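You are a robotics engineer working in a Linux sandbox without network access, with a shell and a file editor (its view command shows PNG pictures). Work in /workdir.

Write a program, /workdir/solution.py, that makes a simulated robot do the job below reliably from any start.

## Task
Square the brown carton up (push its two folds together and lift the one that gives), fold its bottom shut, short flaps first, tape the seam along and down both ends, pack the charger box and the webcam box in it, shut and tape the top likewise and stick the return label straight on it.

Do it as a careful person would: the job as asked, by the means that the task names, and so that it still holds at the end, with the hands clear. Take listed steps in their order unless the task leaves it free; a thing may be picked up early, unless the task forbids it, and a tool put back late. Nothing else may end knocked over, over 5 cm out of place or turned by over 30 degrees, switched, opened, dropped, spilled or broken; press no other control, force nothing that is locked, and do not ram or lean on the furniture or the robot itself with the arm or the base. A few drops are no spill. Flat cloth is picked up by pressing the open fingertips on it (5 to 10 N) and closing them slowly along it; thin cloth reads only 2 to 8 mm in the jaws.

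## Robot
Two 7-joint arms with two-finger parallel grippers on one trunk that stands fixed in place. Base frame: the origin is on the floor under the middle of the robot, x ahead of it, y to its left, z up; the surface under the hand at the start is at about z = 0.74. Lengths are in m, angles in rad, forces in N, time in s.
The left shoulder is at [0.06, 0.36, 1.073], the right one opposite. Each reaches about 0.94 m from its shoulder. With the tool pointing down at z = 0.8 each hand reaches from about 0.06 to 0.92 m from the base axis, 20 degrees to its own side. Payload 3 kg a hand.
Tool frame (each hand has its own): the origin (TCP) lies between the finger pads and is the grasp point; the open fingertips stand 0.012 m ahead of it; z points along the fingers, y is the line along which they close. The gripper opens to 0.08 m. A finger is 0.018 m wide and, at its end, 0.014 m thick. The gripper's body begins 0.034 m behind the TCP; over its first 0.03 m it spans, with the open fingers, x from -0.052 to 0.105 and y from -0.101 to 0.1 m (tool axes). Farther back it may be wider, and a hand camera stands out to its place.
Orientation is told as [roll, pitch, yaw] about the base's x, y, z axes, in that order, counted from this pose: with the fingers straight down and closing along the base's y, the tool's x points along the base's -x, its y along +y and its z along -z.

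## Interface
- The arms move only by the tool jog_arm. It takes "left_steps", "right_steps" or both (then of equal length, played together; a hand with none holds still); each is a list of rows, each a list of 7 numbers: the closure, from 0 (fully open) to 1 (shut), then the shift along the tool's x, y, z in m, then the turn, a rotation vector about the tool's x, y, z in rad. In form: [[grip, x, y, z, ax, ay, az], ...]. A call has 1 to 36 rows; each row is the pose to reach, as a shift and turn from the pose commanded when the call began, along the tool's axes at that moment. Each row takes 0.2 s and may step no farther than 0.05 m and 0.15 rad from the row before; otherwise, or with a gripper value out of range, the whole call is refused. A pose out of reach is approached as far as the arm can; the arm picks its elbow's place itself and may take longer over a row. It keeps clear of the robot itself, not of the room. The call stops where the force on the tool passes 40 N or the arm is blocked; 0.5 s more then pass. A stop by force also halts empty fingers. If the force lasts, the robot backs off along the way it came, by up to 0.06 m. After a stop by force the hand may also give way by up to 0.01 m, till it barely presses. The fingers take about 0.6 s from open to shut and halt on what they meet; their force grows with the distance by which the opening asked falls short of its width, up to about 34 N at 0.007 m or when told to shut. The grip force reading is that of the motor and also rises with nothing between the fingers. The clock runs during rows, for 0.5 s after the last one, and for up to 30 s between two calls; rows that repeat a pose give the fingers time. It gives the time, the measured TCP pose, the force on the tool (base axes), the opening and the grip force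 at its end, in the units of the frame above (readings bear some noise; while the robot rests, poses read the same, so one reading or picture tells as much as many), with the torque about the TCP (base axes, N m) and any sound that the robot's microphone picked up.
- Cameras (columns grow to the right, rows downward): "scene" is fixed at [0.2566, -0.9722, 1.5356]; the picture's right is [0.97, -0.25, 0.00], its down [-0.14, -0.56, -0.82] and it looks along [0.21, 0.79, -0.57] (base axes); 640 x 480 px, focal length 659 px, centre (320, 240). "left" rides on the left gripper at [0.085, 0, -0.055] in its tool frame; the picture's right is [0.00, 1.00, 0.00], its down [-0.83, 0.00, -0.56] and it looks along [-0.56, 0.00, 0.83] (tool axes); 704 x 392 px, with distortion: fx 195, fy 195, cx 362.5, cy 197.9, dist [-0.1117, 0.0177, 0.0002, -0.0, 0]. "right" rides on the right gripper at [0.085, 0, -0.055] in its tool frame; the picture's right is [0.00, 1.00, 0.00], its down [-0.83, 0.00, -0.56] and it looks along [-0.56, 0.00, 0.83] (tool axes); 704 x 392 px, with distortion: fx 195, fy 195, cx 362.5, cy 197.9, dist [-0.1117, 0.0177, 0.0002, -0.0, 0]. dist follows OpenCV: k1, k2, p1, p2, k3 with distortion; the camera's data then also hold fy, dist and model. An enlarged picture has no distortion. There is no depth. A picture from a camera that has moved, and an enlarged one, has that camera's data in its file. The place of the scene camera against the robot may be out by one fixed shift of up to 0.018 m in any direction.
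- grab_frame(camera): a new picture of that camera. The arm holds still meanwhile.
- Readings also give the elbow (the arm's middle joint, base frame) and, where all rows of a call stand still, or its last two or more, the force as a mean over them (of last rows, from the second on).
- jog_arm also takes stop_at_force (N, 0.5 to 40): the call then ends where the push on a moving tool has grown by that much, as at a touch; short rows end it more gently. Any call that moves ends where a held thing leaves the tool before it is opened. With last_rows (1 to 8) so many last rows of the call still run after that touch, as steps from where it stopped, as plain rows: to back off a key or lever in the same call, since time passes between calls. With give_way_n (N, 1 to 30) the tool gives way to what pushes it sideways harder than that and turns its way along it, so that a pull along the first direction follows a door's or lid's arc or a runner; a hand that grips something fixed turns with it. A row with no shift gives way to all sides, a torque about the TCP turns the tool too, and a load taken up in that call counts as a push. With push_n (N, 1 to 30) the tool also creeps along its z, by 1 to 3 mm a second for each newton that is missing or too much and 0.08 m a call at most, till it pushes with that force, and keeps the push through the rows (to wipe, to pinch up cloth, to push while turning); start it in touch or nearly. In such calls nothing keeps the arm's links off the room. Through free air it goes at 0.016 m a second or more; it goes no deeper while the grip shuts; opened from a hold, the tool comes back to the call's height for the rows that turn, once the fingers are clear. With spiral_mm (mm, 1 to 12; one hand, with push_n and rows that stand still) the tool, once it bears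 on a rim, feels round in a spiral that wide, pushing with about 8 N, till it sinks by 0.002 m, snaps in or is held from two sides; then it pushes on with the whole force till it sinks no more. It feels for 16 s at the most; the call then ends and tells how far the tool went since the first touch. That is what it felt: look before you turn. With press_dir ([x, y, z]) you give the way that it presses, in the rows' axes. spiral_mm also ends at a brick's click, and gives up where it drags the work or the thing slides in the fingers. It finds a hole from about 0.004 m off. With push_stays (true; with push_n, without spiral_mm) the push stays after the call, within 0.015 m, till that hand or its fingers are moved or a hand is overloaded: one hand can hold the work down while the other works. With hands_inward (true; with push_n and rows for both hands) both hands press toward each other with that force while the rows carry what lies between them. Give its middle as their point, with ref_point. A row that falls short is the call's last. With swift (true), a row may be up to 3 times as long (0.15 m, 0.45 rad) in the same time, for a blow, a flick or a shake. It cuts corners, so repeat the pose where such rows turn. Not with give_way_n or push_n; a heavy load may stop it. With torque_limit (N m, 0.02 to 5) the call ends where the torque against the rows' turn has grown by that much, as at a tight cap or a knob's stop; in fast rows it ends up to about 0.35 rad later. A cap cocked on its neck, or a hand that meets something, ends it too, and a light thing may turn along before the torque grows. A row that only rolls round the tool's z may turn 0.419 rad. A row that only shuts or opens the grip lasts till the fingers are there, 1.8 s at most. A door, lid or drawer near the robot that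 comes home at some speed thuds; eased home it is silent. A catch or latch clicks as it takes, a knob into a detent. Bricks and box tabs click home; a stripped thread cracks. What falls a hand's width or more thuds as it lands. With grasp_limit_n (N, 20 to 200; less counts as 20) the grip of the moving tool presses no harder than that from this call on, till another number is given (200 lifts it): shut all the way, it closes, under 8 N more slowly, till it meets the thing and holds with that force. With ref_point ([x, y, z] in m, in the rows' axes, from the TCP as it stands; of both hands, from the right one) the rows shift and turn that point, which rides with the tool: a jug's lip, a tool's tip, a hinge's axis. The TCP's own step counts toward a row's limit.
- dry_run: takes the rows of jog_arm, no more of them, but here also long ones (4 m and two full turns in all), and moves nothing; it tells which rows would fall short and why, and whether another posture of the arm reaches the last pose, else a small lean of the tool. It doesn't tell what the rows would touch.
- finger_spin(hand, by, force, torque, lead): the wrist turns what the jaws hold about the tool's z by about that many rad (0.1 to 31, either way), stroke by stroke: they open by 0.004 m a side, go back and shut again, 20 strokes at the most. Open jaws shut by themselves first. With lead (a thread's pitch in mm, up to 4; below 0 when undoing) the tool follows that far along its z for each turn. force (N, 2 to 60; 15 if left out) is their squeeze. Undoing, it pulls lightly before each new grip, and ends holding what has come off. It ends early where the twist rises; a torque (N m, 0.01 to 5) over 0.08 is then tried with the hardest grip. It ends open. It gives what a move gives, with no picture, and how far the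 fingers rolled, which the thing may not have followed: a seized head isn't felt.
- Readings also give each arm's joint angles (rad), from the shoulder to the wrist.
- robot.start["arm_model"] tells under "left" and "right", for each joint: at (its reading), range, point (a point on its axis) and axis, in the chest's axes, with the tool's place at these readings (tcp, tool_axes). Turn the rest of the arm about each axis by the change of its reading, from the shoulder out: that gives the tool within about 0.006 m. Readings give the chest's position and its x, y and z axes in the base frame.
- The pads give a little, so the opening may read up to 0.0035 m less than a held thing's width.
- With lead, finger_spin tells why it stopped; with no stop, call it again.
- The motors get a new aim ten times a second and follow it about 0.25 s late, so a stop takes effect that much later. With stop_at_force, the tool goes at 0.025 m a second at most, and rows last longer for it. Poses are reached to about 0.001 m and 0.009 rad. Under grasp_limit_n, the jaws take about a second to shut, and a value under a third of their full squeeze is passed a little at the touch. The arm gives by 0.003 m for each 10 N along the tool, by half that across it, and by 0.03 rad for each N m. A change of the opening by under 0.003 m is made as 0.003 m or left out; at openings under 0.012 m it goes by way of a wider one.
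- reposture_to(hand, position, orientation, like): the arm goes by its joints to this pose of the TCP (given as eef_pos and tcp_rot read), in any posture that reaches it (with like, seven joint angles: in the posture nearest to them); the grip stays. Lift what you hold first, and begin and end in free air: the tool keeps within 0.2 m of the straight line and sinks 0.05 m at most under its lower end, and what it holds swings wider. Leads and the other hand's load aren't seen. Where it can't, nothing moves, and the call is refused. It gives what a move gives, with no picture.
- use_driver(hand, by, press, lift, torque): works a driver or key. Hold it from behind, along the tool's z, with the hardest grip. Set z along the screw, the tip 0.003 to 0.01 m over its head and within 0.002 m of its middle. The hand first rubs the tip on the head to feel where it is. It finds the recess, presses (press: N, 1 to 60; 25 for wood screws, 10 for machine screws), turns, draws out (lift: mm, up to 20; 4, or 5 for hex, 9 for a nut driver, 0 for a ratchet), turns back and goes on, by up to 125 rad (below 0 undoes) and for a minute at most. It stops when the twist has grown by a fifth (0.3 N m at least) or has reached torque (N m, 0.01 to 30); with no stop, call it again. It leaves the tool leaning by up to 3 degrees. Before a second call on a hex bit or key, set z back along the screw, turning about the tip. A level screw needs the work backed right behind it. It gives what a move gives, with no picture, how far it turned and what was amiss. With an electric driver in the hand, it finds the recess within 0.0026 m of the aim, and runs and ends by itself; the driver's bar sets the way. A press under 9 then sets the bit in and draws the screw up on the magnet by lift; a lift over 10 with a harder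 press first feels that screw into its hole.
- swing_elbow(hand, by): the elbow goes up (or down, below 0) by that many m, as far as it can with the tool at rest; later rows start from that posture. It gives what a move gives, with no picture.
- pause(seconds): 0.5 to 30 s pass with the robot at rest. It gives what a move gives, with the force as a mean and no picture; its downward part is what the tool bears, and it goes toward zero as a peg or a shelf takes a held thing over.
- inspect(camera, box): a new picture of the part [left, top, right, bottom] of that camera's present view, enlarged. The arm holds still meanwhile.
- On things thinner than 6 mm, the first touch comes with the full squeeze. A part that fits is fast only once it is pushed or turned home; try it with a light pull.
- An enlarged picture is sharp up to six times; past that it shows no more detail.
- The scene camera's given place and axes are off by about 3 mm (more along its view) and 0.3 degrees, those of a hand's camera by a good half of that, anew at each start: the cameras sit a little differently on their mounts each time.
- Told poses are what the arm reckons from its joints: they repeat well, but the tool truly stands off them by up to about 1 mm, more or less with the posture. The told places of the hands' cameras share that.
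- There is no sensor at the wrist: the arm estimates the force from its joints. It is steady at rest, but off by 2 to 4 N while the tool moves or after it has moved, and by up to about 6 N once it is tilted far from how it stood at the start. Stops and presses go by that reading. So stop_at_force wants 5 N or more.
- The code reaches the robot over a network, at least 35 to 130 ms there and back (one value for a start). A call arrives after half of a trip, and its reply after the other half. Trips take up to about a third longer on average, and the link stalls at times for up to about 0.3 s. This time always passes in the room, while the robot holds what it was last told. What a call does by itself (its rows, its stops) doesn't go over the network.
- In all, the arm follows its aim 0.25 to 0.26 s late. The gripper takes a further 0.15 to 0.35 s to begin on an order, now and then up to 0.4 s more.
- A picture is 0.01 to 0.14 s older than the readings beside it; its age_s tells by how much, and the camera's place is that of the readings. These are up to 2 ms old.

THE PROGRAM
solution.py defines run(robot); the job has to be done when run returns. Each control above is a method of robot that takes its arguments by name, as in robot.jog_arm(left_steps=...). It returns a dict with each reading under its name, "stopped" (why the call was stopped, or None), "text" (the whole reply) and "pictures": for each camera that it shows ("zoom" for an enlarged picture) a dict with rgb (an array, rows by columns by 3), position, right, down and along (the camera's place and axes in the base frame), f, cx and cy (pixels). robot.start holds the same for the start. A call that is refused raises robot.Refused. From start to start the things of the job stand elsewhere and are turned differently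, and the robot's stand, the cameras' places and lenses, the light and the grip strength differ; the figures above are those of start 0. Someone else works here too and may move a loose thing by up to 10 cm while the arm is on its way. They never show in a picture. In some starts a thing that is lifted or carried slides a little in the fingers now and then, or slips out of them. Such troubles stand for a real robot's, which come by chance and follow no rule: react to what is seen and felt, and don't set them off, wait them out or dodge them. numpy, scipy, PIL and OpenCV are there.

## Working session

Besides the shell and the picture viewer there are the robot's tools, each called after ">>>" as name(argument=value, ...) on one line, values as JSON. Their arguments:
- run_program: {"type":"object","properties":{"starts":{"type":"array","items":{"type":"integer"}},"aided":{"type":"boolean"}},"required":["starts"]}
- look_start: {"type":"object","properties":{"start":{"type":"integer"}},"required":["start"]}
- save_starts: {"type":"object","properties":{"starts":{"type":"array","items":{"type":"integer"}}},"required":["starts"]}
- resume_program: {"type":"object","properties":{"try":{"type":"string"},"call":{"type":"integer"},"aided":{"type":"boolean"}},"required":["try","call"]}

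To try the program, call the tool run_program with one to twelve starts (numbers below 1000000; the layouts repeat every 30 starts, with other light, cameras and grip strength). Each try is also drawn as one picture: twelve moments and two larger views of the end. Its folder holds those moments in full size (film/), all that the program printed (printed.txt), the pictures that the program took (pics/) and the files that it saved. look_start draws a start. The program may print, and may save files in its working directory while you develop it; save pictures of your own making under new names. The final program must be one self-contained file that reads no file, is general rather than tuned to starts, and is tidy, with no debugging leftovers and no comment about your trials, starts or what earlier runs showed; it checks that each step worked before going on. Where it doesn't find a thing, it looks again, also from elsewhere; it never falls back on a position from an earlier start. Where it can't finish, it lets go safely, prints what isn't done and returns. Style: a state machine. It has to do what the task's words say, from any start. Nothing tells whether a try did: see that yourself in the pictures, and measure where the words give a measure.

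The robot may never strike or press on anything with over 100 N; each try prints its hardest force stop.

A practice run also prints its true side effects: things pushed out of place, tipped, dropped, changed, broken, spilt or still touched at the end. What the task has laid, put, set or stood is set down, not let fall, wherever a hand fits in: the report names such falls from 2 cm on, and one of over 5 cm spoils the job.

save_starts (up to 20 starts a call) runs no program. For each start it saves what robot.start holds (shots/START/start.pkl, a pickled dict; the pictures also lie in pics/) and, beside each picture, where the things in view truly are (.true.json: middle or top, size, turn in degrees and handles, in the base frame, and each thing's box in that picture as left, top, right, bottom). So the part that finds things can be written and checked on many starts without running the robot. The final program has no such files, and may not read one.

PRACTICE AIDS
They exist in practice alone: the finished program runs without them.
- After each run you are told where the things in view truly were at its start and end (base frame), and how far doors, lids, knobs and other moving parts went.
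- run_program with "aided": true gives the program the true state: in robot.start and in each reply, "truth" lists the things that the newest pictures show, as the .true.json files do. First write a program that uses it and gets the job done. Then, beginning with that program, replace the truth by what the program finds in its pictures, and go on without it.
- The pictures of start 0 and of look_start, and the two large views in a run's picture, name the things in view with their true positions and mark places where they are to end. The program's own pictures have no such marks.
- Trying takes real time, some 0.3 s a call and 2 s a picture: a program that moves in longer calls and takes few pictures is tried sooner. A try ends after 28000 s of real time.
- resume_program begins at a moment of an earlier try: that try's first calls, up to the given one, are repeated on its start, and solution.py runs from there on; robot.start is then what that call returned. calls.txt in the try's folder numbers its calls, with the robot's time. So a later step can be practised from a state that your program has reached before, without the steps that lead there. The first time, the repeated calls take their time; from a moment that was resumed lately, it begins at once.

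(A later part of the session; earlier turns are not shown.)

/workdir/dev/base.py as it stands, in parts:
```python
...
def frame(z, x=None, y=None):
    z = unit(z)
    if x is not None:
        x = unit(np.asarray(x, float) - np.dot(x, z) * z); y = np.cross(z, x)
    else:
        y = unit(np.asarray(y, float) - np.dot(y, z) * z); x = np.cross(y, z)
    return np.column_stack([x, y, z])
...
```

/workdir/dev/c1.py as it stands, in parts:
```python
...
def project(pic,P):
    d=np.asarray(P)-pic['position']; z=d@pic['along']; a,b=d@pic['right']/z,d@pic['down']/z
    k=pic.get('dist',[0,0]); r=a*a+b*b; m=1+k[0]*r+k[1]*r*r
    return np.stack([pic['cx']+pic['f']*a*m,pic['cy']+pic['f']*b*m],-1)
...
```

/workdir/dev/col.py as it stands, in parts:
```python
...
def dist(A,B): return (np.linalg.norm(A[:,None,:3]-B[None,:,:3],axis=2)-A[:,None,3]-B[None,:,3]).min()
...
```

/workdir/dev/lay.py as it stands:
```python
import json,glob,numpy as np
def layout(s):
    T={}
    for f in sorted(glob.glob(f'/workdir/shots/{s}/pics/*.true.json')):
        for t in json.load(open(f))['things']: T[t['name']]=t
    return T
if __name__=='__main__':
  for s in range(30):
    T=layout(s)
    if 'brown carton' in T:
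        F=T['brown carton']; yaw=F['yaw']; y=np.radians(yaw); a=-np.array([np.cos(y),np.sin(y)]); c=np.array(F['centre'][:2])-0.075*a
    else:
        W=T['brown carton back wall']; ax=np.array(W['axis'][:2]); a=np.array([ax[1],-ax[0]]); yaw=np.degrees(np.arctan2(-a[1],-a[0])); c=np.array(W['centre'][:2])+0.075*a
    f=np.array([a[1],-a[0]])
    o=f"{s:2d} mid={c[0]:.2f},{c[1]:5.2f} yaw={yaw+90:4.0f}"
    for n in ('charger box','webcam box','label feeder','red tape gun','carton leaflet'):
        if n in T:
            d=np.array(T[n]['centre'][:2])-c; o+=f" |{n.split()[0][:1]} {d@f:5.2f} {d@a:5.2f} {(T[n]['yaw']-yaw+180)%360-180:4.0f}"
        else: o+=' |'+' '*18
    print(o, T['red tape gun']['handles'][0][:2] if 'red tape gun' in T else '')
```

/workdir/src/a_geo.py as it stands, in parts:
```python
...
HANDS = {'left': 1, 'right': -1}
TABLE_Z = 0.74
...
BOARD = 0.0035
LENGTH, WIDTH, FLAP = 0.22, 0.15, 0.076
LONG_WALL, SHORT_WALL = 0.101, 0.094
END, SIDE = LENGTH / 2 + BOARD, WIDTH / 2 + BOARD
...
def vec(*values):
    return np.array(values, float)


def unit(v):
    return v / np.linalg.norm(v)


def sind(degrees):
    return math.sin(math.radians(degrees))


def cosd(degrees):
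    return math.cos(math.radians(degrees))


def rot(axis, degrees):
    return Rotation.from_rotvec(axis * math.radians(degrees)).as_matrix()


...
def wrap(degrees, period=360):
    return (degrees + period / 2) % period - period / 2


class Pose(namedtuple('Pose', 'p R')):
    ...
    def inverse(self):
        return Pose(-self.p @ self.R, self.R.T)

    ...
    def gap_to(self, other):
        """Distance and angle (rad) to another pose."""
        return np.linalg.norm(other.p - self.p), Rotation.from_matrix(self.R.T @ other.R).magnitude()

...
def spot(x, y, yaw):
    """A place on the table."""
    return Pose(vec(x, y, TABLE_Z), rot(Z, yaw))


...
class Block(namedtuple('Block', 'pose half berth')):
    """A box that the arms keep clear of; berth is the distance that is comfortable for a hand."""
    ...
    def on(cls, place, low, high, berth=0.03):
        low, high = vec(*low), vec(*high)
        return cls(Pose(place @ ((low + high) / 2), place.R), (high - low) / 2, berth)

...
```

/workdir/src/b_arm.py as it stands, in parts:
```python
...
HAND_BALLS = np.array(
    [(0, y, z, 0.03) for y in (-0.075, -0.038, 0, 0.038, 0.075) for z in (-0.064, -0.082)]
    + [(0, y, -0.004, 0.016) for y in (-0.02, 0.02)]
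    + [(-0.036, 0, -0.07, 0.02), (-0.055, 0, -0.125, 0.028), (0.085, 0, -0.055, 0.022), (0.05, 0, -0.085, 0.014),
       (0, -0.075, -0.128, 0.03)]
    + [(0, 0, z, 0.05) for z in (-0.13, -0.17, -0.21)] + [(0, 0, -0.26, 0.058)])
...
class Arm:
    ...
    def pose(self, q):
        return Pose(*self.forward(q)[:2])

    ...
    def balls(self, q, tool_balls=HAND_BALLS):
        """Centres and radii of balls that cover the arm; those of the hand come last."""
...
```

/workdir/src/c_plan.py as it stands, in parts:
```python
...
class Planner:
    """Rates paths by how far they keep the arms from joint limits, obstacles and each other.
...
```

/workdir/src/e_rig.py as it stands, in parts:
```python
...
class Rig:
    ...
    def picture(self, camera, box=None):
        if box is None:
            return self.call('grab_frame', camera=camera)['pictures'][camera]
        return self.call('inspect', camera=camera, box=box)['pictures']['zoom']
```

View /workdir/tmp/m.png

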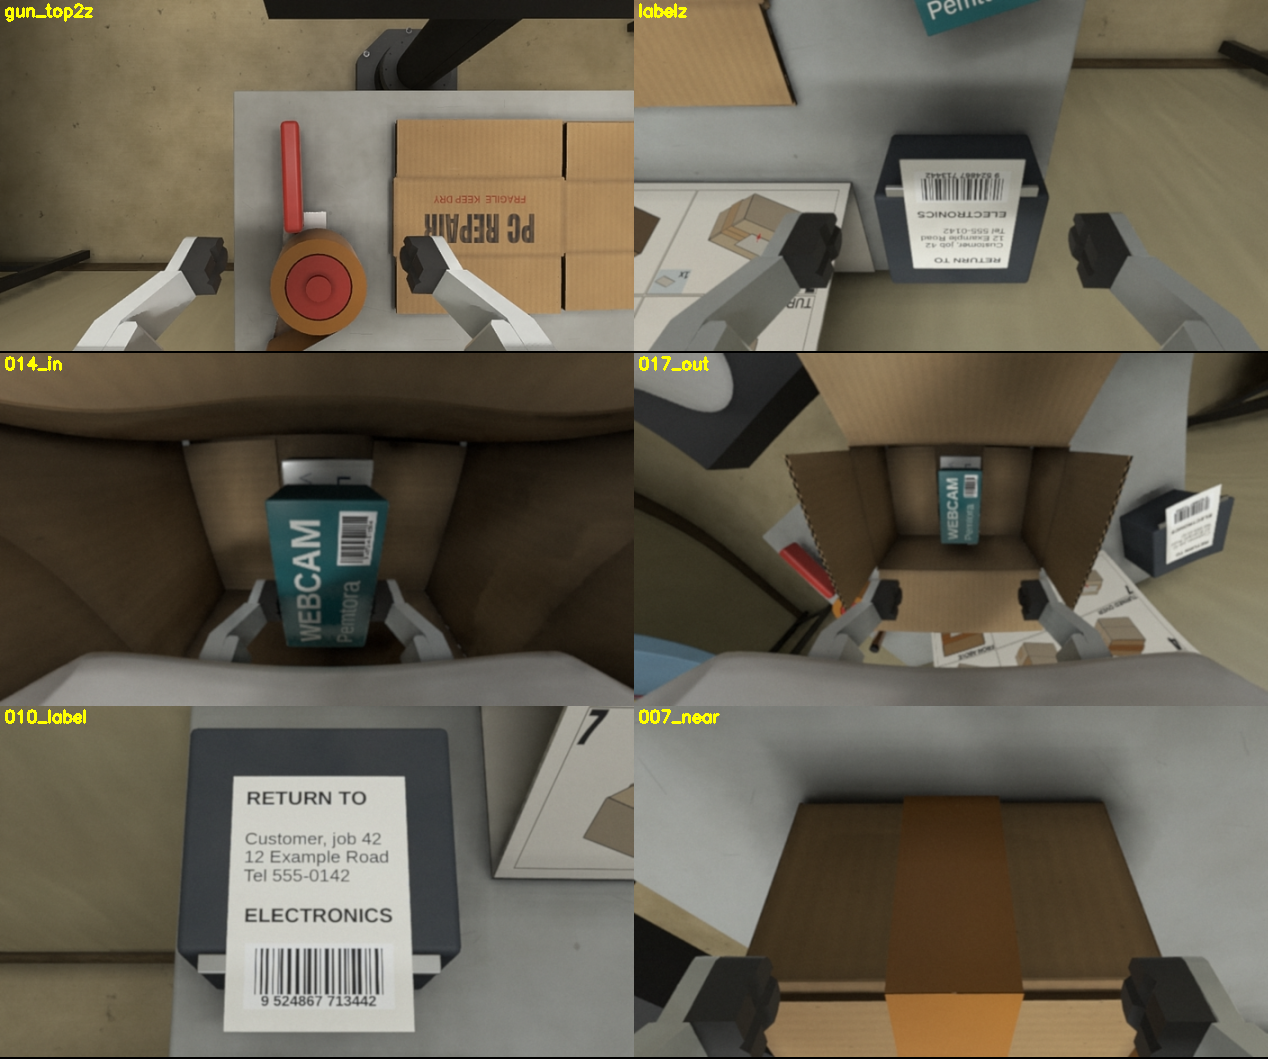

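```bash
cd /workdir; cat > src/f_see.py <<'E'

# ---------------------------------------------------------------- seeing

class View:
    """A picture of a hand's camera. Colours are told against the grey of the table top."""

    def __init__(self, picture, arms):
        self.camera = Pose(vec(*picture['position']),
                           np.column_stack([picture['right'], picture['down'], picture['along']]))
        self.focus, self.centre = vec(picture['f'], picture['fy']), vec(picture['cx'], picture['cy'])
        self.bend = picture['dist'][:2]
        self.rgb = cv2.GaussianBlur(picture['rgb'].astype(np.float32), (0, 0), 0.7) + 2
        self.size = self.rgb.shape[1::-1]
        rows, columns = np.indices(self.rgb.shape[:2])
        bent = (np.dstack([columns, rows]) - self.centre) / self.focus
        straight = bent
        for _ in range(12):
            straight = 0.3 * straight + 0.7 * bent / self.bending(straight)
        rays = np.dstack([straight, np.ones(rows.shape)]) @ self.camera.R.T
        self.rays = (rays / np.linalg.norm(rays, axis=2, keepdims=True)).astype(np.float32)
        self.open = ~self.hidden_by(*arms)
        self.on_table = np.ones_like(self.open)
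        self.maps = {}

    def bending(self, points):
        square = (points * points).sum(-1, keepdims=True)
        return 1 + square * (self.bend[0] + square * self.bend[1])

    def project(self, points):
        local = self.camera.inverse() @ points
        straight = local[..., :2] / np.maximum(local[..., 2:], 0.01)
        straight = straight / np.maximum(1, np.linalg.norm(straight, axis=-1, keepdims=True) / 3.5)
        return self.centre + self.focus * straight * self.bending(straight)

    def hidden_by(self, centres, radii):
        offsets = centres - self.camera.p
        distances = np.linalg.norm(offsets, axis=1)
        apart = distances > radii + 0.02
        toward = (offsets / distances[:, None])[apart].astype(np.float32)
        covered = (self.rays[::4, ::4] @ toward.T > np.sqrt(1 - (radii / distances)[apart] ** 2)).any(2)
        return cv2.resize(cv2.dilate(covered.astype(np.uint8), np.ones((3, 3))), self.size) > 0

    def silhouette(self, faces):
        mask = np.zeros(self.open.shape, np.uint8)
        for outline in np.round(self.project(faces) * 16).astype(np.int32):
            cv2.fillPoly(mask, [outline], 1, cv2.LINE_8, 4)
        return mask

    def commonest_grey(self, area):
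        pixels = np.log(self.rgb[area & self.open & (self.rgb[..., 1] > 60)][::3])
        tint = pixels[:, [0, 2]] - pixels[:, 1:2]
        near, middle = np.ones(len(pixels), bool), vec(0, -0.02)
        for reach in (0.16, 0.1, 0.07, 0.05, 0.04, 0.04):
            near = np.linalg.norm(tint - middle, axis=1) < reach
            if near.sum() < 1000:
                return None
            middle = np.median(tint[near], 0)
        return np.exp(np.percentile(pixels[near, 1], 60) + vec(middle[0], 0, middle[1]))

    def classify(self, grey):
        """Makes a map for each kind of surface, from -1 (surely not) through 0 (unknown) to 1."""
        red, green, blue = np.log(self.rgb / grey.astype(np.float32)).transpose(2, 0, 1)
        redness, blueness = red - green, blue - green
        warmth = 1.45 * redness - 2.15 * blueness
        tint = np.hypot(redness, blueness)
        lit = (self.rgb[..., 1] - 14) / 8
        bright = np.minimum((green - 0.2) / 0.15, (0.14 - tint) / 0.04)
        dark = np.minimum((-0.6 - green) / 0.3, (0.3 - warmth) / 0.25)
        table = np.minimum.reduce([(0.1 - tint) / 0.05, (green + 0.7) / 0.2, (0.3 - green) / 0.1])
        kinds = {'card': np.minimum.reduce([(warmth - 0.5) / 0.4, (0.3 - redness - 0.68 * blueness) / 0.1, lit]),
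                 'tape': np.minimum((warmth - 1.6) / 0.3, lit),
                 'roll': np.minimum.reduce([(warmth - 0.6) / 0.5, (0.4 - redness - 0.68 * blueness) / 0.2, lit]),
                 'red': np.minimum((redness + 0.68 * blueness - 0.4) / 0.35, lit),
                 'teal': np.minimum((-redness - 0.18) / 0.15, lit),
                 'white': bright, 'feeder': np.maximum(dark, bright), 'table': table, 'floor': -table,
                 'paper': np.maximum(np.minimum((redness - blueness - 0.035) / 0.03, (green + 0.4) / 0.2), bright)}
        for kind, values in kinds.items():
            values = np.clip(values, -1, 1)
            if kind in ('card', 'roll', 'paper', 'feeder'):
                values = np.where(self.on_table, values, np.minimum(values, 0.1))
            self.maps[kind] = (values * self.open).astype(np.float32)

    def evidence(self, kind, faces):
        mask = self.silhouette(faces)
        return cv2.mean(self.maps[kind], mask)[0] * cv2.countNonZero(mask)

    def sample(self, kind, points):
        """A map's values at points in space; 0 outside the picture."""
        pixels = self.project(points).astype(np.float32)
        return cv2.remap(self.maps[kind], pixels[..., 0], pixels[..., 1], cv2.INTER_LINEAR)


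def quad(*corners):
    corners = np.array(corners, float)
    shares = np.linspace(0, 1, 6, endpoint=False)[:, None, None]
    return (corners + shares * (np.roll(corners, -1, 0) - corners)).swapaxes(0, 1).reshape(1, -1, 3)


def plate(x0, x1, y0, y1, z):
    return quad((x0, y0, z), (x1, y0, z), (x1, y1, z), (x0, y1, z))


def disc(x, y, z, radius):
    return np.array([[(x + radius * cosd(angle), y + radius * sind(angle), z) for angle in range(0, 360, 15)]])


def prism(face, height):
    """A level face with the sides that reach from it down by a height."""
    rim = face[0, ::6] if len(set(face[0, :6, 0]) | set(face[0, :6, 1])) < 8 else face[0, ::2]
    sides = [quad(a, b, b - height * Z, a - height * Z) for a, b in zip(rim, np.roll(rim, -1, 0))]
    return np.vstack([face, *sides])


Shape = namedtuple('Shape', 'parts height extent turns extras', defaults=[()])
Shape.__doc__ = """What a thing looks like.

parts(*extras) gives (kind, faces) pairs in the thing's frame. It is sought as a patch of its first kind, at that
height and of that extent, in the given turns. Extras are further measures, each as (usual value, spread).
"""
Sight = namedtuple('Sight', 'place extras match')


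def fit(views, shape, start, steps, rounds):
    """Climbs from (x, y, yaw, *extras) to where the shape covers the most of its colours."""
    usual, spread = np.reshape(shape.extras, (-1, 2)).T

    def cost(values):
        return -evidence(views, shape, values) + 30 * (((values[3:] - usual) / spread) ** 2).sum()
    values = vec(*start)
    for shrink in (1, 0.4, 0.15)[:rounds]:
        simplex = values + np.vstack([np.zeros(len(values)), np.diag(shrink * vec(*steps, *spread))])
        result = minimize(cost, values, method='Nelder-Mead',
                          options={'initial_simplex': simplex, 'maxfev': 18 * len(values), 'xatol': 0, 'fatol': 0})
        values = result.x
    return -result.fun, values


def evidence(views, shape, values):
    place = spot(*values[:3])
    return sum(view.evidence(kind, place @ faces) for kind, faces in shape.parts(*values[3:]) for view in views)


def match(views, shape, place, extras):
    """Near 1 where the shape is filled with its colours and they end at its outline; 0 if it is out of sight."""
    inside, around = [], []
    for view in views:
        for kind, faces in shape.parts(*extras):
            mask = view.silhouette(place @ faces)
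            rim = cv2.dilate(mask, np.ones((13, 13))) > cv2.dilate(mask, np.ones((3, 3)))
            inside.append(view.maps[kind][(mask > 0) & view.open & view.on_table])
            around.append(view.maps[kind][rim & view.open & view.on_table])
    inside, around = np.concatenate(inside), np.concatenate(around)
    if len(inside) < 150 or len(around) < 50:
        return 0.0
    return (inside > 0).mean() - (around > 0).mean()


def patches(views, shape, area, count=3):
    """Middles of the largest patches of the shape's colour within an area of the table."""
    cell = 0.006
    x, y = (np.arange(-half, half, cell) for half in area.half[:2])
    points = area.pose @ np.dstack([*np.meshgrid(x, y), np.zeros((len(y), len(x)))])
    points[..., 2] = TABLE_Z + shape.height
    kind, faces = shape.parts(*(usual for usual, _ in shape.extras))[0]
    seen = np.mean([np.maximum(view.sample(kind, points), 0) for view in views], 0)
    seen = cv2.GaussianBlur(seen, (0, 0), shape.extent / cell / 3, borderType=cv2.BORDER_CONSTANT)
    peaks = np.argwhere((seen == cv2.dilate(seen, np.ones((5, 5)))) & (seen > 0.08))
    middle = (faces.min((0, 1)) + faces.max((0, 1))) / 2
    return [(points[tuple(peak)], middle) for peak in sorted(peaks, key=lambda peak: -seen[tuple(peak)])[:count]]


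def locate(views, shape, area, facing, expected=None):
    """Where a thing lies: near the expected place, or else anywhere in the area."""
    usual = [value for value, _ in shape.extras]

    def sight(starts):
        rough = [fit(views, shape, start, (0.012, 0.012, 7), 1) for start in starts]
        _, values = fit(views, shape, max(rough, key=lambda result: result[0])[1], (0.004, 0.004, 2), 3)
        place = spot(*values[:3])
        return Sight(place, values[3:], match(views, shape, place, values[3:]))
    best = Sight(None, None, 0.0)
    if expected is not None:
        best = sight([(*expected.p[:2], expected.yaw, *usual)])
        if best.match > 0.7 and best.place.gap_to(expected)[0] < 0.02:
            return best
    starts = [(*(point - rot(Z, facing + turn) @ middle)[:2], facing + turn, *usual)
              for point, middle in patches(views, shape, area) for turn in shape.turns]
    starts = sorted(starts, key=lambda start: -evidence(views, shape, start))[:4]
    return max([best, sight(starts)], key=lambda found: found.match) if starts else best


# ---------------------------------------------------------------- what the things look like

def rigid(*parts):
    return lambda: parts


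def lying_carton(angle):
    """The squared carton on its long wall, open toward the robot."""
    reach = LONG_WALL / 2 + FLAP
    upper = vec(0, -WIDTH * cosd(angle), WIDTH * sind(angle) + BOARD)
    corners = [vec(0, -END, 0), vec(0, END, 0), vec(0, END, BOARD) + upper, vec(0, -END, BOARD) + upper]
    return [('card', np.vstack([quad(a - reach * X, a + reach * X, b + reach * X, b - reach * X)
                                for a, b in zip(corners, corners[1:] + corners[:1])]))]


def standing_carton(top, closed, near, far, left, right):
    """The carton with its long flaps' creases at that height and its upper flaps folded in by these angles."""
    faces = [plate(-SIDE, SIDE, -END, END, 0)] if closed else []
    for out, along, angle, crease in ((-SIDE * X, END * Y, near, top), (SIDE * X, END * Y, far, top),
                                      (END * Y, SIDE * X, left, top - BOARD), (-END * Y, SIDE * X, right, top - BOARD)):
        hinge, span = out + crease * Z, along - 1.5 * BOARD * unit(along)
        edge = hinge + FLAP * (cosd(angle) * Z - sind(angle) * unit(out))
        faces += [quad(out - along, out + along, hinge + along, hinge - along),
                  quad(hinge - span, hinge + span, edge + span, edge - span)]
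    return [('card', np.vstack(faces))]


def standing(top, closed, long, short):
    return Shape(lambda *angles: standing_carton(top, closed, *angles), top, 0.18, range(-60, 61, 20),
                 (long, long, short, short))


def parcel(kind, length, width, height):
    top = plate(-length / 2, length / 2, -width / 2, width / 2, height)
    return Shape(rigid((kind, top if kind == 'white' else prism(top, height))), height, width, range(0, 180, 15))


TABLE_HALF = vec(0.275, 0.4)
TABLE = Shape(rigid(('table', plate(-0.275, 0.1, -0.4, 0.4, 0)), ('table', plate(-0.275, 0.1, -0.4, 0.4, 0)),
                    ('floor', plate(-0.32, 0.1, -0.445, 0.445, 0))), 0, 0.5, range(-60, 61, 15))
LEAFLET_TOP = vec(0.148, 0, 0.283)
LEAFLET = Shape(rigid(('paper', quad(-0.21 * Y, 0.21 * Y, 0.21 * Y + LEAFLET_TOP, -0.21 * Y + LEAFLET_TOP))), 0.1, 0.3, [0])
FLAT_CARTON = Shape(rigid(('card', plate(-0.1265, 0.1265, -0.185, 0.185, 0.005))), 0.005, 0.25, range(-45, 46, 15))
LYING_CARTON = Shape(lying_carton, 0.1, 0.22, range(-45, 46, 15), ((90, 15),))
GUN = Shape(rigid(('roll', np.vstack([disc(0.125, 0.017, z, 0.0625) for z in (0.005, 0.03, 0.053)])),
                  ('red', prism(plate(-0.0625, 0.0625, -0.011, 0.011, 0.044), 0.03)),
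                  *[('red', disc(0.125, 0.017, 0.056, 0.038))] * 2), 0.04, 0.12, range(0, 360, 15))
LABEL_HALF, LABEL_HEIGHT = vec(0.057, 0.038), 0.075
LABEL = Shape(rigid(('feeder', prism(plate(-0.026, 0.085, -0.06, 0.06, 0.073), 0.073)),
                    *[('white', plate(-0.057, 0.057, -0.038, 0.038, LABEL_HEIGHT))] * 2), 0.05, 0.12, range(-60, 61, 15))
E
cat > dev/s1.py <<'E'
import pickle,sys,time,glob
sys.path.insert(0,'/workdir/dev')
from lay import layout
exec(''.join(open(f'/workdir/src/{n}.py').read() for n in ('a_geo','b_arm','c_plan','d_moves','f_see')))
np.set_printoptions(precision=3,suppress=True,linewidth=170)
PL=Planner(pickle.load(open('/workdir/shots/16/start.pkl','rb')))
def occl(q):
    out=[]
    for h in HANDS:
        fingers=np.array([(0,s*(0.04+o),z,r) for s in (1,-1) for o,z,r in ((0.007,0.003,0.013),(0.012,-0.012,0.013),(0.022,-0.028,0.015))])
        out.append(PL.arms[h].balls(q[h],np.vstack([HAND_BALLS,fingers])))
    return np.vstack([o[0] for o in out]),np.concatenate([o[1] for o in out])
def draw(im,v,shape,s,col):
    if s.place is None: return
    for k,f in shape.parts(*s.extras):
        m=v.silhouette(s.place@f); cs,_=cv2.findContours(m,cv2.RETR_LIST,cv2.CHAIN_APPROX_NONE); cv2.drawContours(im,cs,-1,col,1)
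def survey(pics,q,T,name):
    t0=time.time()
    vs=[View(pics[h],occl(q)) for h in HANDS]
    for v in vs: v.classify(v.commonest_grey(v.rays[...,2]<-0.6))
    room=Block.on(spot(0,0,0),(0.2,-0.8,0),(1.0,0.6,0))
    R={'table':(TABLE,locate(vs,TABLE,room,0))}; tb=R['table'][1].place
    for v in vs:
        v.on_table=v.silhouette(tb@plate(-0.275,0.275,-0.4,0.4,0))>0
        g=v.commonest_grey(v.on_table); v.classify(g)
    area=Block.on(tb,(-0.3,-0.43,0),(0.3,0.43,0))
    R['leaflet']=LEAFLET,locate(vs,LEAFLET,area,tb.yaw,tb@Pose(vec(0.107,0,0),np.eye(3)))
    for v in vs:
        v.on_table&=v.silhouette(R['leaflet'][1].place@LEAFLET.parts()[0][1])==0; v.classify(v.commonest_grey(v.on_table))
    for n,sh in (('brown carton',FLAT_CARTON),('red tape gun',GUN),('return label',LABEL),('charger box',parcel('white',0.125,0.054,0.036)),('webcam box',parcel('teal',0.095,0.05,0.04))):
        R[n]=sh,locate(vs,sh,area,tb.yaw)
    o=f'{name} {time.time()-t0:.0f}s T{R["table"][1].match:.2f} {tb.p[:2]} {tb.yaw:.0f}'
    for n,(sh,s) in R.items():
        t=T.get('carton leaflet' if n=='leaflet' else n)
        if n=='table': continue
        if s.place is None: o+=f' |{n[:3]} none'; continue
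        if t is None: o+=f' |{n[:3]} {s.match:.2f} ?'; continue
        tr=spot(*t['centre'][:2],t['yaw']+90)
        if n=='leaflet': tr=tr@Pose(vec(-0.076,0,0),np.eye(3))
        if n=='brown carton': tr=tr@Pose(vec(0,-0.075,0),np.eye(3))
        if 'box' in n: tr=spot(*t['centre'][:2],t['yaw'])
        if 'gun' in n: tr=spot(*t['handles'][0][:2],t['yaw'])
        e=tr.inverse()@s.place; o+=f' |{n[:3]} {s.match:.2f} {e.p[0]*1e3:.0f},{e.p[1]*1e3:.0f},{wrap(e.yaw,180 if "box" in n else 360):.1f}'
    print(o); ims=[]
    for v,h in zip(vs,HANDS):
        im=pics[h]['rgb'][:,:,::-1].copy(); im[~v.open]//=2
        for sh,s in R.values(): draw(im,v,sh,s,(0,255,0))
        ims.append(im)
    return np.hstack(ims)
if __name__=='__main__':
    ims=[]
    for s in (1,6,12,23):
        d=pickle.load(open(f'runs/038_start{s}/survey.pkl','rb')); ims.append(survey(d['pics'],d['q'],layout(s),s))
    cv2.imwrite('tmp/m.png',np.vstack(ims)[:1176])
E
python dev/s1.py
```

```text
1 3s T0.14 [ 0.575 -0.23 ] 0 |lea 0.67 -1,-1,0.0 |bro 0.97 -0,-3,-0.1 |red 0.25 ? |ret 0.78 -1,-3,2.7 |cha none |web 0.83 1,-3,0.9
6 3s T0.12 [ 0.573 -0.23 ] 0 |lea 0.42 -265,51,-1.2 |bro 0.83 -1,-3,0.8 |red 0.70 ? |ret 0.73 -3,-1,0.3 |cha 0.80 -2,2,0.1 |web 0.79 -3,1,2.0
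12 3s T0.13 [0.699 0.067] 89 |lea 0.48 44,431,42.1 |bro 0.44 -191,528,100.4 |red 0.27 ? |ret 0.77 -2,2,0.5 |cha 0.74 2,-0,2.3 |web 0.81 2,-1,0.2
23 2s T0.19 [ 0.662 -0.386] 45 |lea 0.58 3,-75,0.2 |bro 0.91 -1,1,-180.0 |red 0.20 153,419,-160.2 |ret none |cha none |web none
```

View /workdir/tmp/m.png

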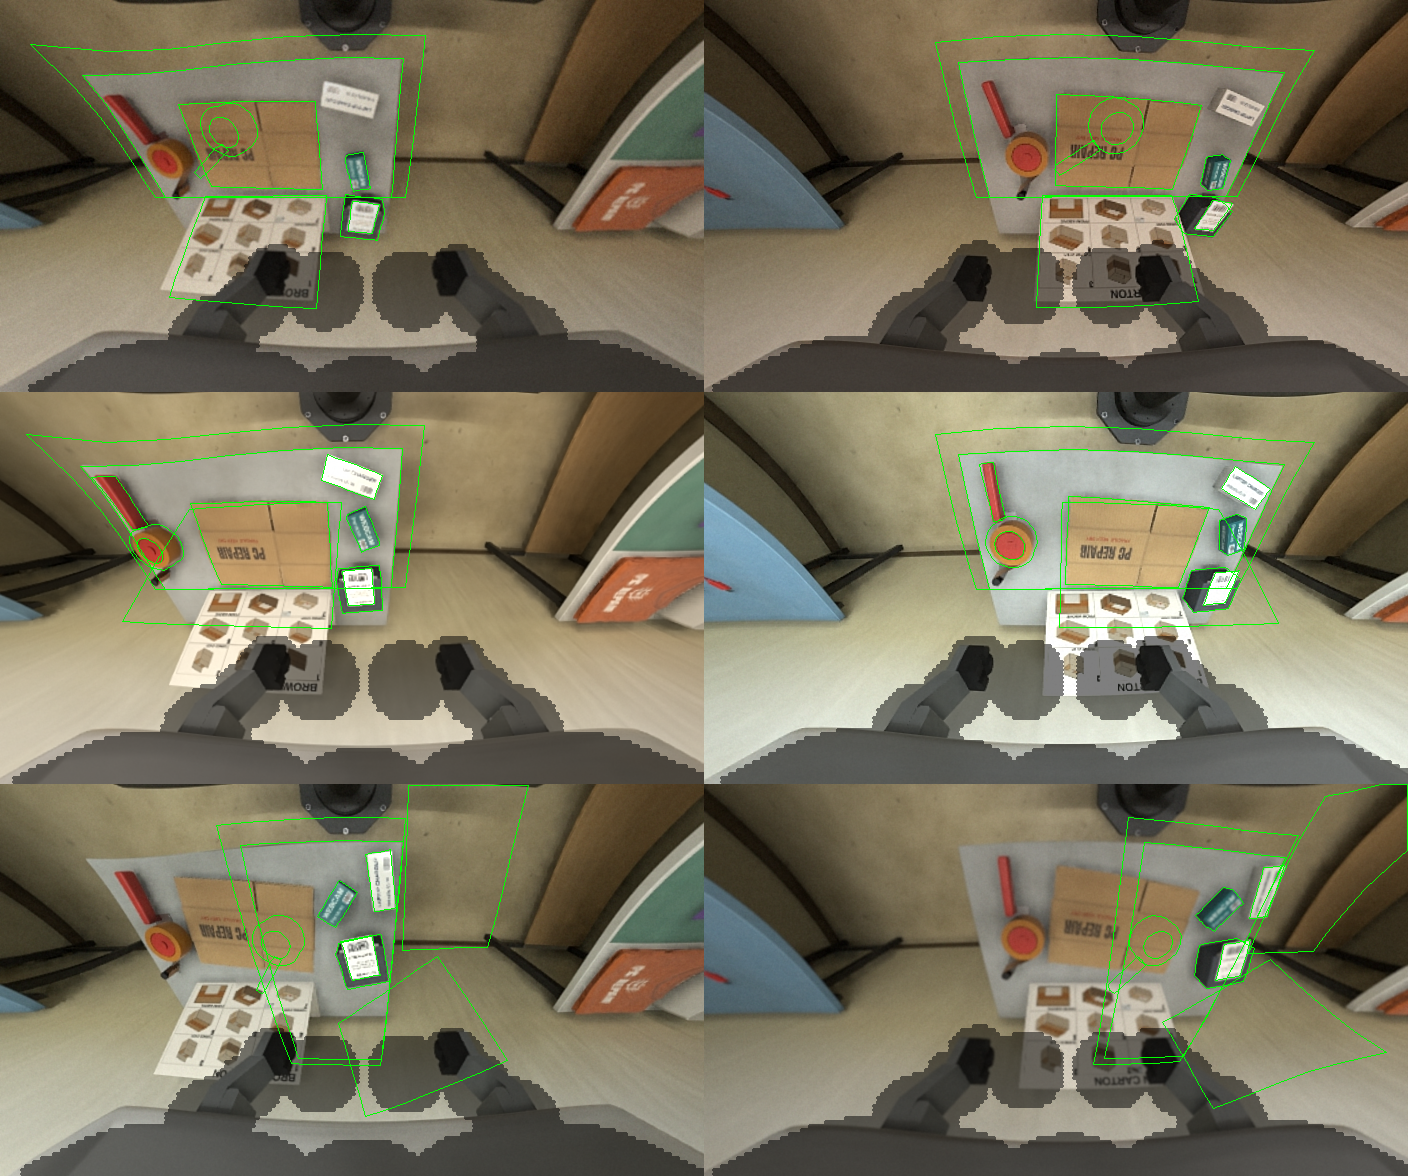

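```bash
cd /workdir; python - <<'E'
p='/workdir/src/f_see.py'; s=open(p).read()
a=s.index("    def commonest_grey"); b=s.index("    def evidence(self")
s=s[:a]+'''    def table_colour(self, usual):
        """The log colour that the table top has, or would have, at each pixel."""
        logs = np.log(self.rgb)
        tint = logs[..., [0, 2]] - logs[..., 1:2]
        grey = area = self.on_table & self.open & (self.rgb[..., 1] > 50)
        middle = usual[[0, 2]] - usual[1]
        for reach in (0.16, 0.1, 0.07, 0.05, 0.05):
            grey = area & (np.linalg.norm(tint - middle, axis=2) < reach)
            if grey.sum() < 3000:
                return np.broadcast_to(usual, logs.shape), usual
            middle = np.median(tint[grey], 0)
        level = np.median(logs[grey, 1])
        field = np.full(grey.shape, level, np.float32)
        for above in (0.2, 0.12, 0.1):
            off = logs[..., 1] - field
            weight = (grey & (off < above) & (off > -0.3)).astype(np.float32)
            field = (smooth(weight * logs[..., 1]) + 0.01 * level) / (smooth(weight) + 0.01)
        cast = vec(middle[0], 0, middle[1])
        return field[..., None] + cast, level + cast

    def classify(self, usual):
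        """Makes a map for each kind of surface, from -1 (surely not) through 0 (unknown) to 1; gives the table's colour."""
        reference, usual = self.table_colour(usual)
        red, green, blue = (np.log(self.rgb) - reference).astype(np.float32).transpose(2, 0, 1)
        redness, blueness = red - green, blue - green
        tint = np.hypot(redness, blueness)
        warmth, blush = 1.45 * redness - 2.15 * blueness, redness + 0.68 * blueness
        lit = (self.rgb[..., 1] - 14) / 8
        white = np.minimum((green - 0.14) / 0.1, (0.16 - tint) / 0.04)
        dark = np.minimum((-0.6 - green) / 0.3, (0.3 - warmth) / 0.25)
        grey = np.minimum((0.1 - tint) / 0.05, (green + 0.7) / 0.2)
        cream = np.minimum.reduce([(redness - blueness - 0.035) / 0.03, (green + 0.3) / 0.2, (0.2 - tint) / 0.05])
        kinds = {'card': np.minimum.reduce([(warmth - 0.5) / 0.4, (0.3 - blush) / 0.1, lit]),
                 'tape': np.minimum((warmth - 1.6) / 0.3, lit),
                 'roll': np.minimum.reduce([(warmth - 0.6) / 0.5, (0.4 - blush) / 0.2, lit]),
                 'red': np.minimum((blush - 0.4) / 0.35, lit),
                 'teal': np.minimum((-redness - 0.18) / 0.15, lit),
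                 'white': white, 'feeder': np.maximum(dark, white), 'paper': np.maximum(cream, white),
                 'table': np.maximum(grey, -0.15)}
        for kind, values in kinds.items():
            values = np.clip(values, -1, 1)
            if kind in ('card', 'roll', 'paper', 'feeder'):
                values = np.where(self.on_table, values, np.clip(values, -0.1 if kind == 'paper' else -1, 0.1))
            self.maps[kind] = values * self.open
        return usual

'''+s[b:]
s=s.replace("self.on_table = np.ones_like(self.open)","self.on_table = self.rays[..., 2] < -0.6")
s=s.replace('''def quad(*corners):''','''def smooth(image):
    small = cv2.resize(image, None, fx=0.125, fy=0.125, interpolation=cv2.INTER_AREA)
    return cv2.resize(cv2.GaussianBlur(small, (0, 0), 5), image.shape[::-1])


def quad(*corners):''')
s=s.replace("    rim = face[0, ::6] if len(set(face[0, :6, 0]) | set(face[0, :6, 1])) < 8 else face[0, ::2]\n","    rim = face[0, ::6]\n").replace("A level face with","A level plate with")
a=s.index("def patches("); b=s.index("def locate(")
s=s[:a]+'''def likely_places(views, shape, area, count=5):
    """Rough places (x, y, yaw) where the shape's plan covers the most of its colours, as seen from above."""
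    cell = max(0.005, max(np.ptp(faces[..., :2]) for _, faces in shape.usual_parts) / 50)
    x, y = (np.arange(-half, half, cell) for half in area.half[:2])
    ground = area.pose @ np.dstack([*np.meshgrid(x, y), np.zeros((len(y), len(x)))]) * (1, 1, 0) + TABLE_Z * Z
    layers = [(faces, sum(view.sample(kind, ground + np.median(faces[..., 2]) * Z) for view in views))
              for kind, faces in shape.usual_parts]
    found = []
    for turn in shape.turns:
        total = 0
        for faces, seen in layers:
            plan = np.zeros((81, 81), np.float32)
            for outline in np.round((faces @ rot(Z, turn).T)[..., :2] / cell + 40).astype(np.int32):
                cv2.fillPoly(plan, [outline], 1)
            total = total + cv2.filter2D(seen, -1, plan, borderType=cv2.BORDER_CONSTANT)
        for peak in np.argwhere((total == cv2.dilate(total, np.ones((15, 15)))) & (total > max(0, total.max() / 2))):
            found.append((total[tuple(peak)], *ground[tuple(peak)][:2], area.pose.yaw + turn))
    chosen = []
    for _, *place in sorted(found, reverse=True):
        if all(math.dist(place[:2], other[:2]) > 0.04 or abs(wrap(place[2] - other[2])) > 25 for other in chosen):
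            chosen.append(place)
    return chosen[:count]


'''+s[b:]
s=s.replace("def locate(views, shape, area, facing, expected=None):","def locate(views, shape, area, expected=None):")
a=s.index("    starts = [(*(point - rot"); b=s.index("    return max([best, sight(starts)]")
s=s[:a]+"    starts = [(*place, *usual) for place in likely_places(views, shape, area)]\n"+s[b:]
a=s.index("Shape = namedtuple"); b=s.index("Sight = namedtuple")
s=s[:a]+'''class Shape(namedtuple('Shape', 'parts turns extras', defaults=[()])):
    """What a thing looks like: parts(*extras) gives (kind of surface, faces) pairs in the thing's frame.

    It is sought in the given turns against the table. Extras are further measures, each as (usual value, spread).
    """

    @property
    def usual_parts(self):
        return self.parts(*(usual for usual, _ in self.extras))


'''+s[b:]
s=s.replace("""top, 0.18, range(-60, 61, 20),
                 (long, long, short, short))""","range(-60, 61, 15), (long, long, short, short))")
s=s.replace("prism(top, height))), height, width, range","prism(top, height))), range")
a=s.index("TABLE_HALF =")
s=s[:a]+'''TABLE_TOP = plate(-0.275, 0.275, -0.4, 0.4, 0)
TABLE = Shape(rigid(('table', TABLE_TOP)), range(-70, 71, 10))
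LEAFLET_TOP = vec(0.148, 0, 0.283)
LEAFLET = Shape(rigid(('paper', quad(-0.21 * Y, 0.21 * Y, 0.21 * Y + LEAFLET_TOP, -0.21 * Y + LEAFLET_TOP))), (-15, 0, 15))
FLAT_CARTON = Shape(rigid(('card', plate(-0.1265, 0.1265, -0.185, 0.185, 0.005))), range(-60, 61, 10))
LYING_CARTON = Shape(lying_carton, range(-60, 61, 15), ((90, 15),))
GUN = Shape(rigid(('roll', np.vstack([disc(0.125, 0.017, z, 0.0625) for z in (0.005, 0.03, 0.053)])),
                  *[('red', prism(plate(-0.0625, 0.0625, -0.011, 0.011, 0.044), 0.03)),
                    ('red', disc(0.125, 0.017, 0.056, 0.038))] * 2), range(0, 360, 10))
LABEL_HALF, LABEL_HEIGHT = vec(0.057, 0.038), 0.075
LABEL = Shape(rigid(('feeder', prism(plate(-0.026, 0.085, -0.06, 0.06, 0.073), 0.073)),
                    *[('white', plate(-0.057, 0.057, -0.038, 0.038, LABEL_HEIGHT))] * 2), range(-60, 61, 15))
'''
open(p,'w').write(s)
p='/workdir/dev/s1.py'; s=open(p).read()
s=s.replace("for v in vs: v.classify(v.commonest_grey(v.rays[...,2]<-0.6))","for v in vs: v.u=v.classify(np.log(vec(146,146,142)))")
s=s.replace("locate(vs,TABLE,room,0)","locate(vs,TABLE,room)").replace("g=v.commonest_grey(v.on_table); v.classify(g)","v.u=v.classify(v.u)").replace("v.classify(v.commonest_grey(v.on_table))","v.u=v.classify(v.u)")
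s=s.replace("area,tb.yaw,tb@","area,tb@").replace("locate(vs,sh,area,tb.yaw)","locate(vs,sh,area)").replace("(0.2,-0.8,0),(1.0,0.6,0)","(0.1,-0.9,0),(1.2,0.7,0)")
s=s.replace("np.vstack([HAND_BALLS,fingers])","np.vstack([HAND_BALLS[:10],HAND_BALLS[12:],fingers])")
open(p,'w').write(s)
E
python dev/s1.py
```

```text
1 3s T0.54 [ 0.575 -0.231] 0 |lea 0.60 -1,-1,0.0 |bro 0.97 -0,-4,-0.0 |red 0.71 ? |ret 0.80 -0,-2,2.4 |cha none |web 0.82 -1,-2,1.0
6 3s T0.55 [ 0.574 -0.228] 0 |lea 0.69 -14,3,-1.3 |bro 0.98 -1,-3,0.7 |red 0.73 ? |ret 0.80 -2,-1,0.8 |cha none |web 0.80 -2,2,0.7
12 3s T0.46 [ 0.574 -0.23 ] 0 |lea 0.71 -0,1,-0.9 |bro 0.94 -1,-2,0.3 |red 0.65 ? |ret 0.79 -3,1,-0.4 |cha 0.95 2,-0,0.2 |web 0.82 2,-1,1.0
23 3s T0.51 [ 0.664 -0.211] -45 |lea 0.68 -1,-5,1.6 |bro 0.93 -2,0,-0.5 |red 0.68 4,3,4.1 |ret 0.78 -6,-3,2.5 |cha 0.97 3,-1,-0.5 |web 0.83 0,-0,1.0
```

View /workdir/tmp/m.png

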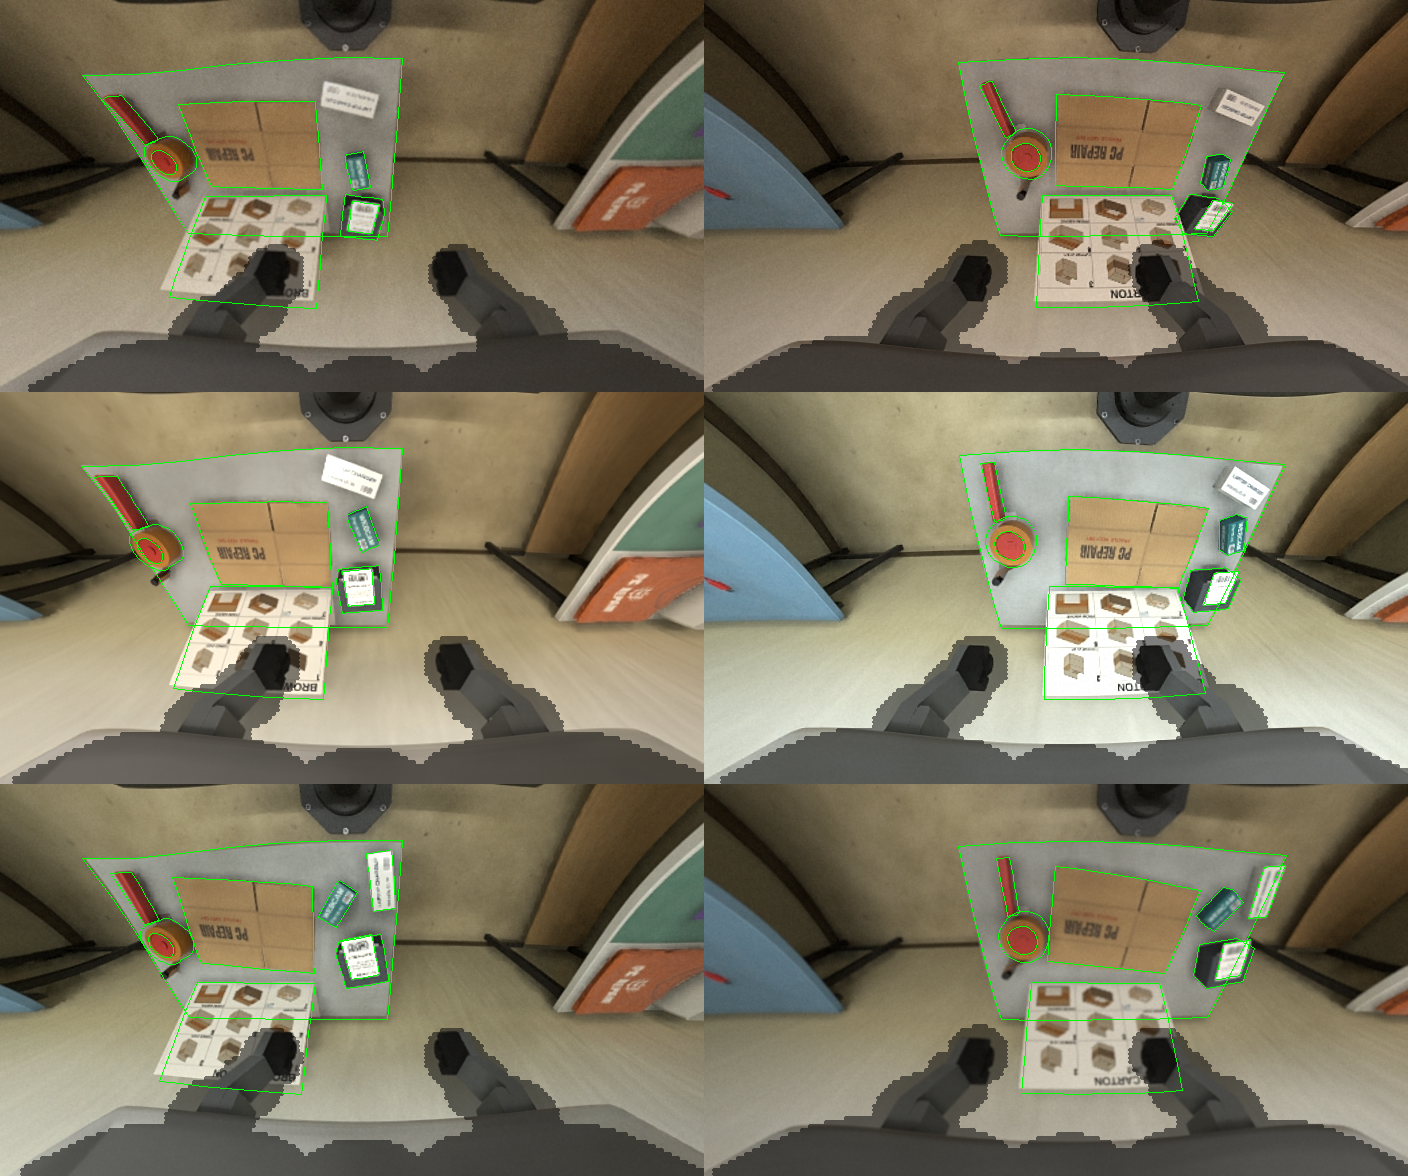

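```bash
cd /workdir; sed -i "s/if kind in ('card', 'roll', 'paper', 'feeder'):/if kind in ('card', 'roll', 'paper', 'feeder', 'white'):/" src/f_see.py; cat > dev/s2.py <<'E'
exec(open('/workdir/dev/s1.py').read().split("if __name__")[0])
D=[]
def add(pics,q,T):
    L=T['carton leaflet']; 
    for h in HANDS:
        v=View(pics[h],occl(q)); u=v.classify(np.log(vec(146,146,142)))
        tb=spot(*L['centre'][:2],L['yaw']+90)@Pose(vec(-0.185,0,0),np.eye(3))
        v.on_table=v.silhouette(tb@TABLE_TOP)>0; v.classify(u); v.maps={k:v.maps[k] for k in ('red','roll','white','feeder','card')}
        l=np.log(v.rgb[...,1]); v.maps['edge']=cv2.GaussianBlur(l,(0,0),0.5); v.rays=v.rgb=None
        D.append((v,T))
for s in (1,6,12,23):
    d=pickle.load(open(f'runs/038_start{s}/survey.pkl','rb')); add(d['pics'],d['q'],layout(s))
for s in range(30):
    st=pickle.load(open(f'/workdir/shots/{s}/start.pkl','rb')); add(st['pictures'],{h:vec(*st[h+'_joint angles']) for h in HANDS},layout(s))
def calib(name,place,parts,x0,step):
    S=[(v,place(T[name])) for v,T in D if name in T]
    f=lambda x:-sum(v.evidence(k,p@fc) for k,fc in parts(*x) for v,p in S)
    x=vec(*x0)
    for k in range(2):
        r=minimize(f,x,method='Nelder-Mead',options={'initial_simplex':x+np.vstack([0*x,np.eye(len(x))*step]),'maxfev':40*len(x)}); x=r.x
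    print(name,np.round(x,4),f(vec(*x0)),r.fun)
gp=lambda t:spot(*t['handles'][0][:2],t['yaw'])
calib('red tape gun',gp,lambda a,b,c,d,z:[('red',prism(plate(a,b,c,d,z),0.03))],(-0.0625,0.0625,-0.011,0.011,0.044),0.003)
calib('red tape gun',gp,lambda x,y,z,r:[('red',disc(x,y,z,r))],(0.125,0.017,0.056,0.038),0.003)
calib('return label',lambda t:spot(*t['centre'][:2],t['yaw']+90),lambda a,b,c,d,z:[('white',plate(a,b,c,d,z))],(-0.057,0.057,-0.038,0.038,0.075),0.002)
calib('return label',lambda t:spot(*t['centre'][:2],t['yaw']+90),lambda a,b,c,z:[('feeder',np.vstack([prism(plate(a,b,-c,c,z),z),plate(-0.057,0.057,-0.038,0.038,0.075)]))],(-0.026,0.085,0.06,0.073),0.003)
calib('brown carton',lambda t:spot(*t['centre'][:2],t['yaw']+90)@Pose(vec(0,-0.075,0),np.eye(3)),lambda a,b,c,d,z:[('card',plate(a,b,c,d,z))],(-0.1265,0.1265,-0.185,0.185,0.005),0.002)
# leaflet top corners by luminance step
S=[(v,spot(*T['carton leaflet']['centre'][:2],T['carton leaflet']['yaw']+90)) for v,T in D[:8]]
for top in (0.03,0.04,0.05,0.06,0.07,0.08):
    o=[]
    for zt in (0.27,0.28,0.29):
        e=0
        for v,p in S:
            for sg in (1,-1):
                ln=np.array([vec(-0.076+(top+0.076)*u,0,zt*u) for u in np.linspace(0.4,0.95,20)])[None]
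                e+=np.median(v.sample('edge',p@(ln+sg*0.206*Y))-v.sample('edge',p@(ln+sg*0.214*Y)))
            ln=np.array([vec(0,y,0) for y in np.linspace(-0.2,0.2,30)])[None]; d=vec(top+0.076,0,zt)
            e+=2*np.median(v.sample('edge',p@(ln+vec(-0.076,0,0)+d*0.99))-v.sample('edge',p@(ln+vec(-0.076,0,0)+d*1.02)))
        o.append(round(float(e),2))
    print(top,o)
E
python dev/s2.py
```

```text
red tape gun [-0.058  0.069 -0.009  0.008  0.045] -26083.678490099854 -29223.37239588442
red tape gun [0.13  0.024 0.052 0.036] -26396.451319800217 -41104.33843617537
return label [-0.057  0.056 -0.039  0.036  0.075] -92443.83080469817 -93973.72641391307
return label [-0.026  0.085  0.059  0.042] -138632.0329472839 -153427.6840556372
brown carton [-0.127  0.125 -0.187  0.182  0.007] -1554515.3004749715 -1562484.558821164
0.03 [3.83, 4.96, 5.25]
0.04 [2.62, 6.07, 3.61]
0.05 [3.27, 3.48, 2.26]
0.06 [3.85, 1.35, 1.29]
0.07 [1.9, 0.45, 0.7]
0.08 [0.19, -0.01, 0.2]
```

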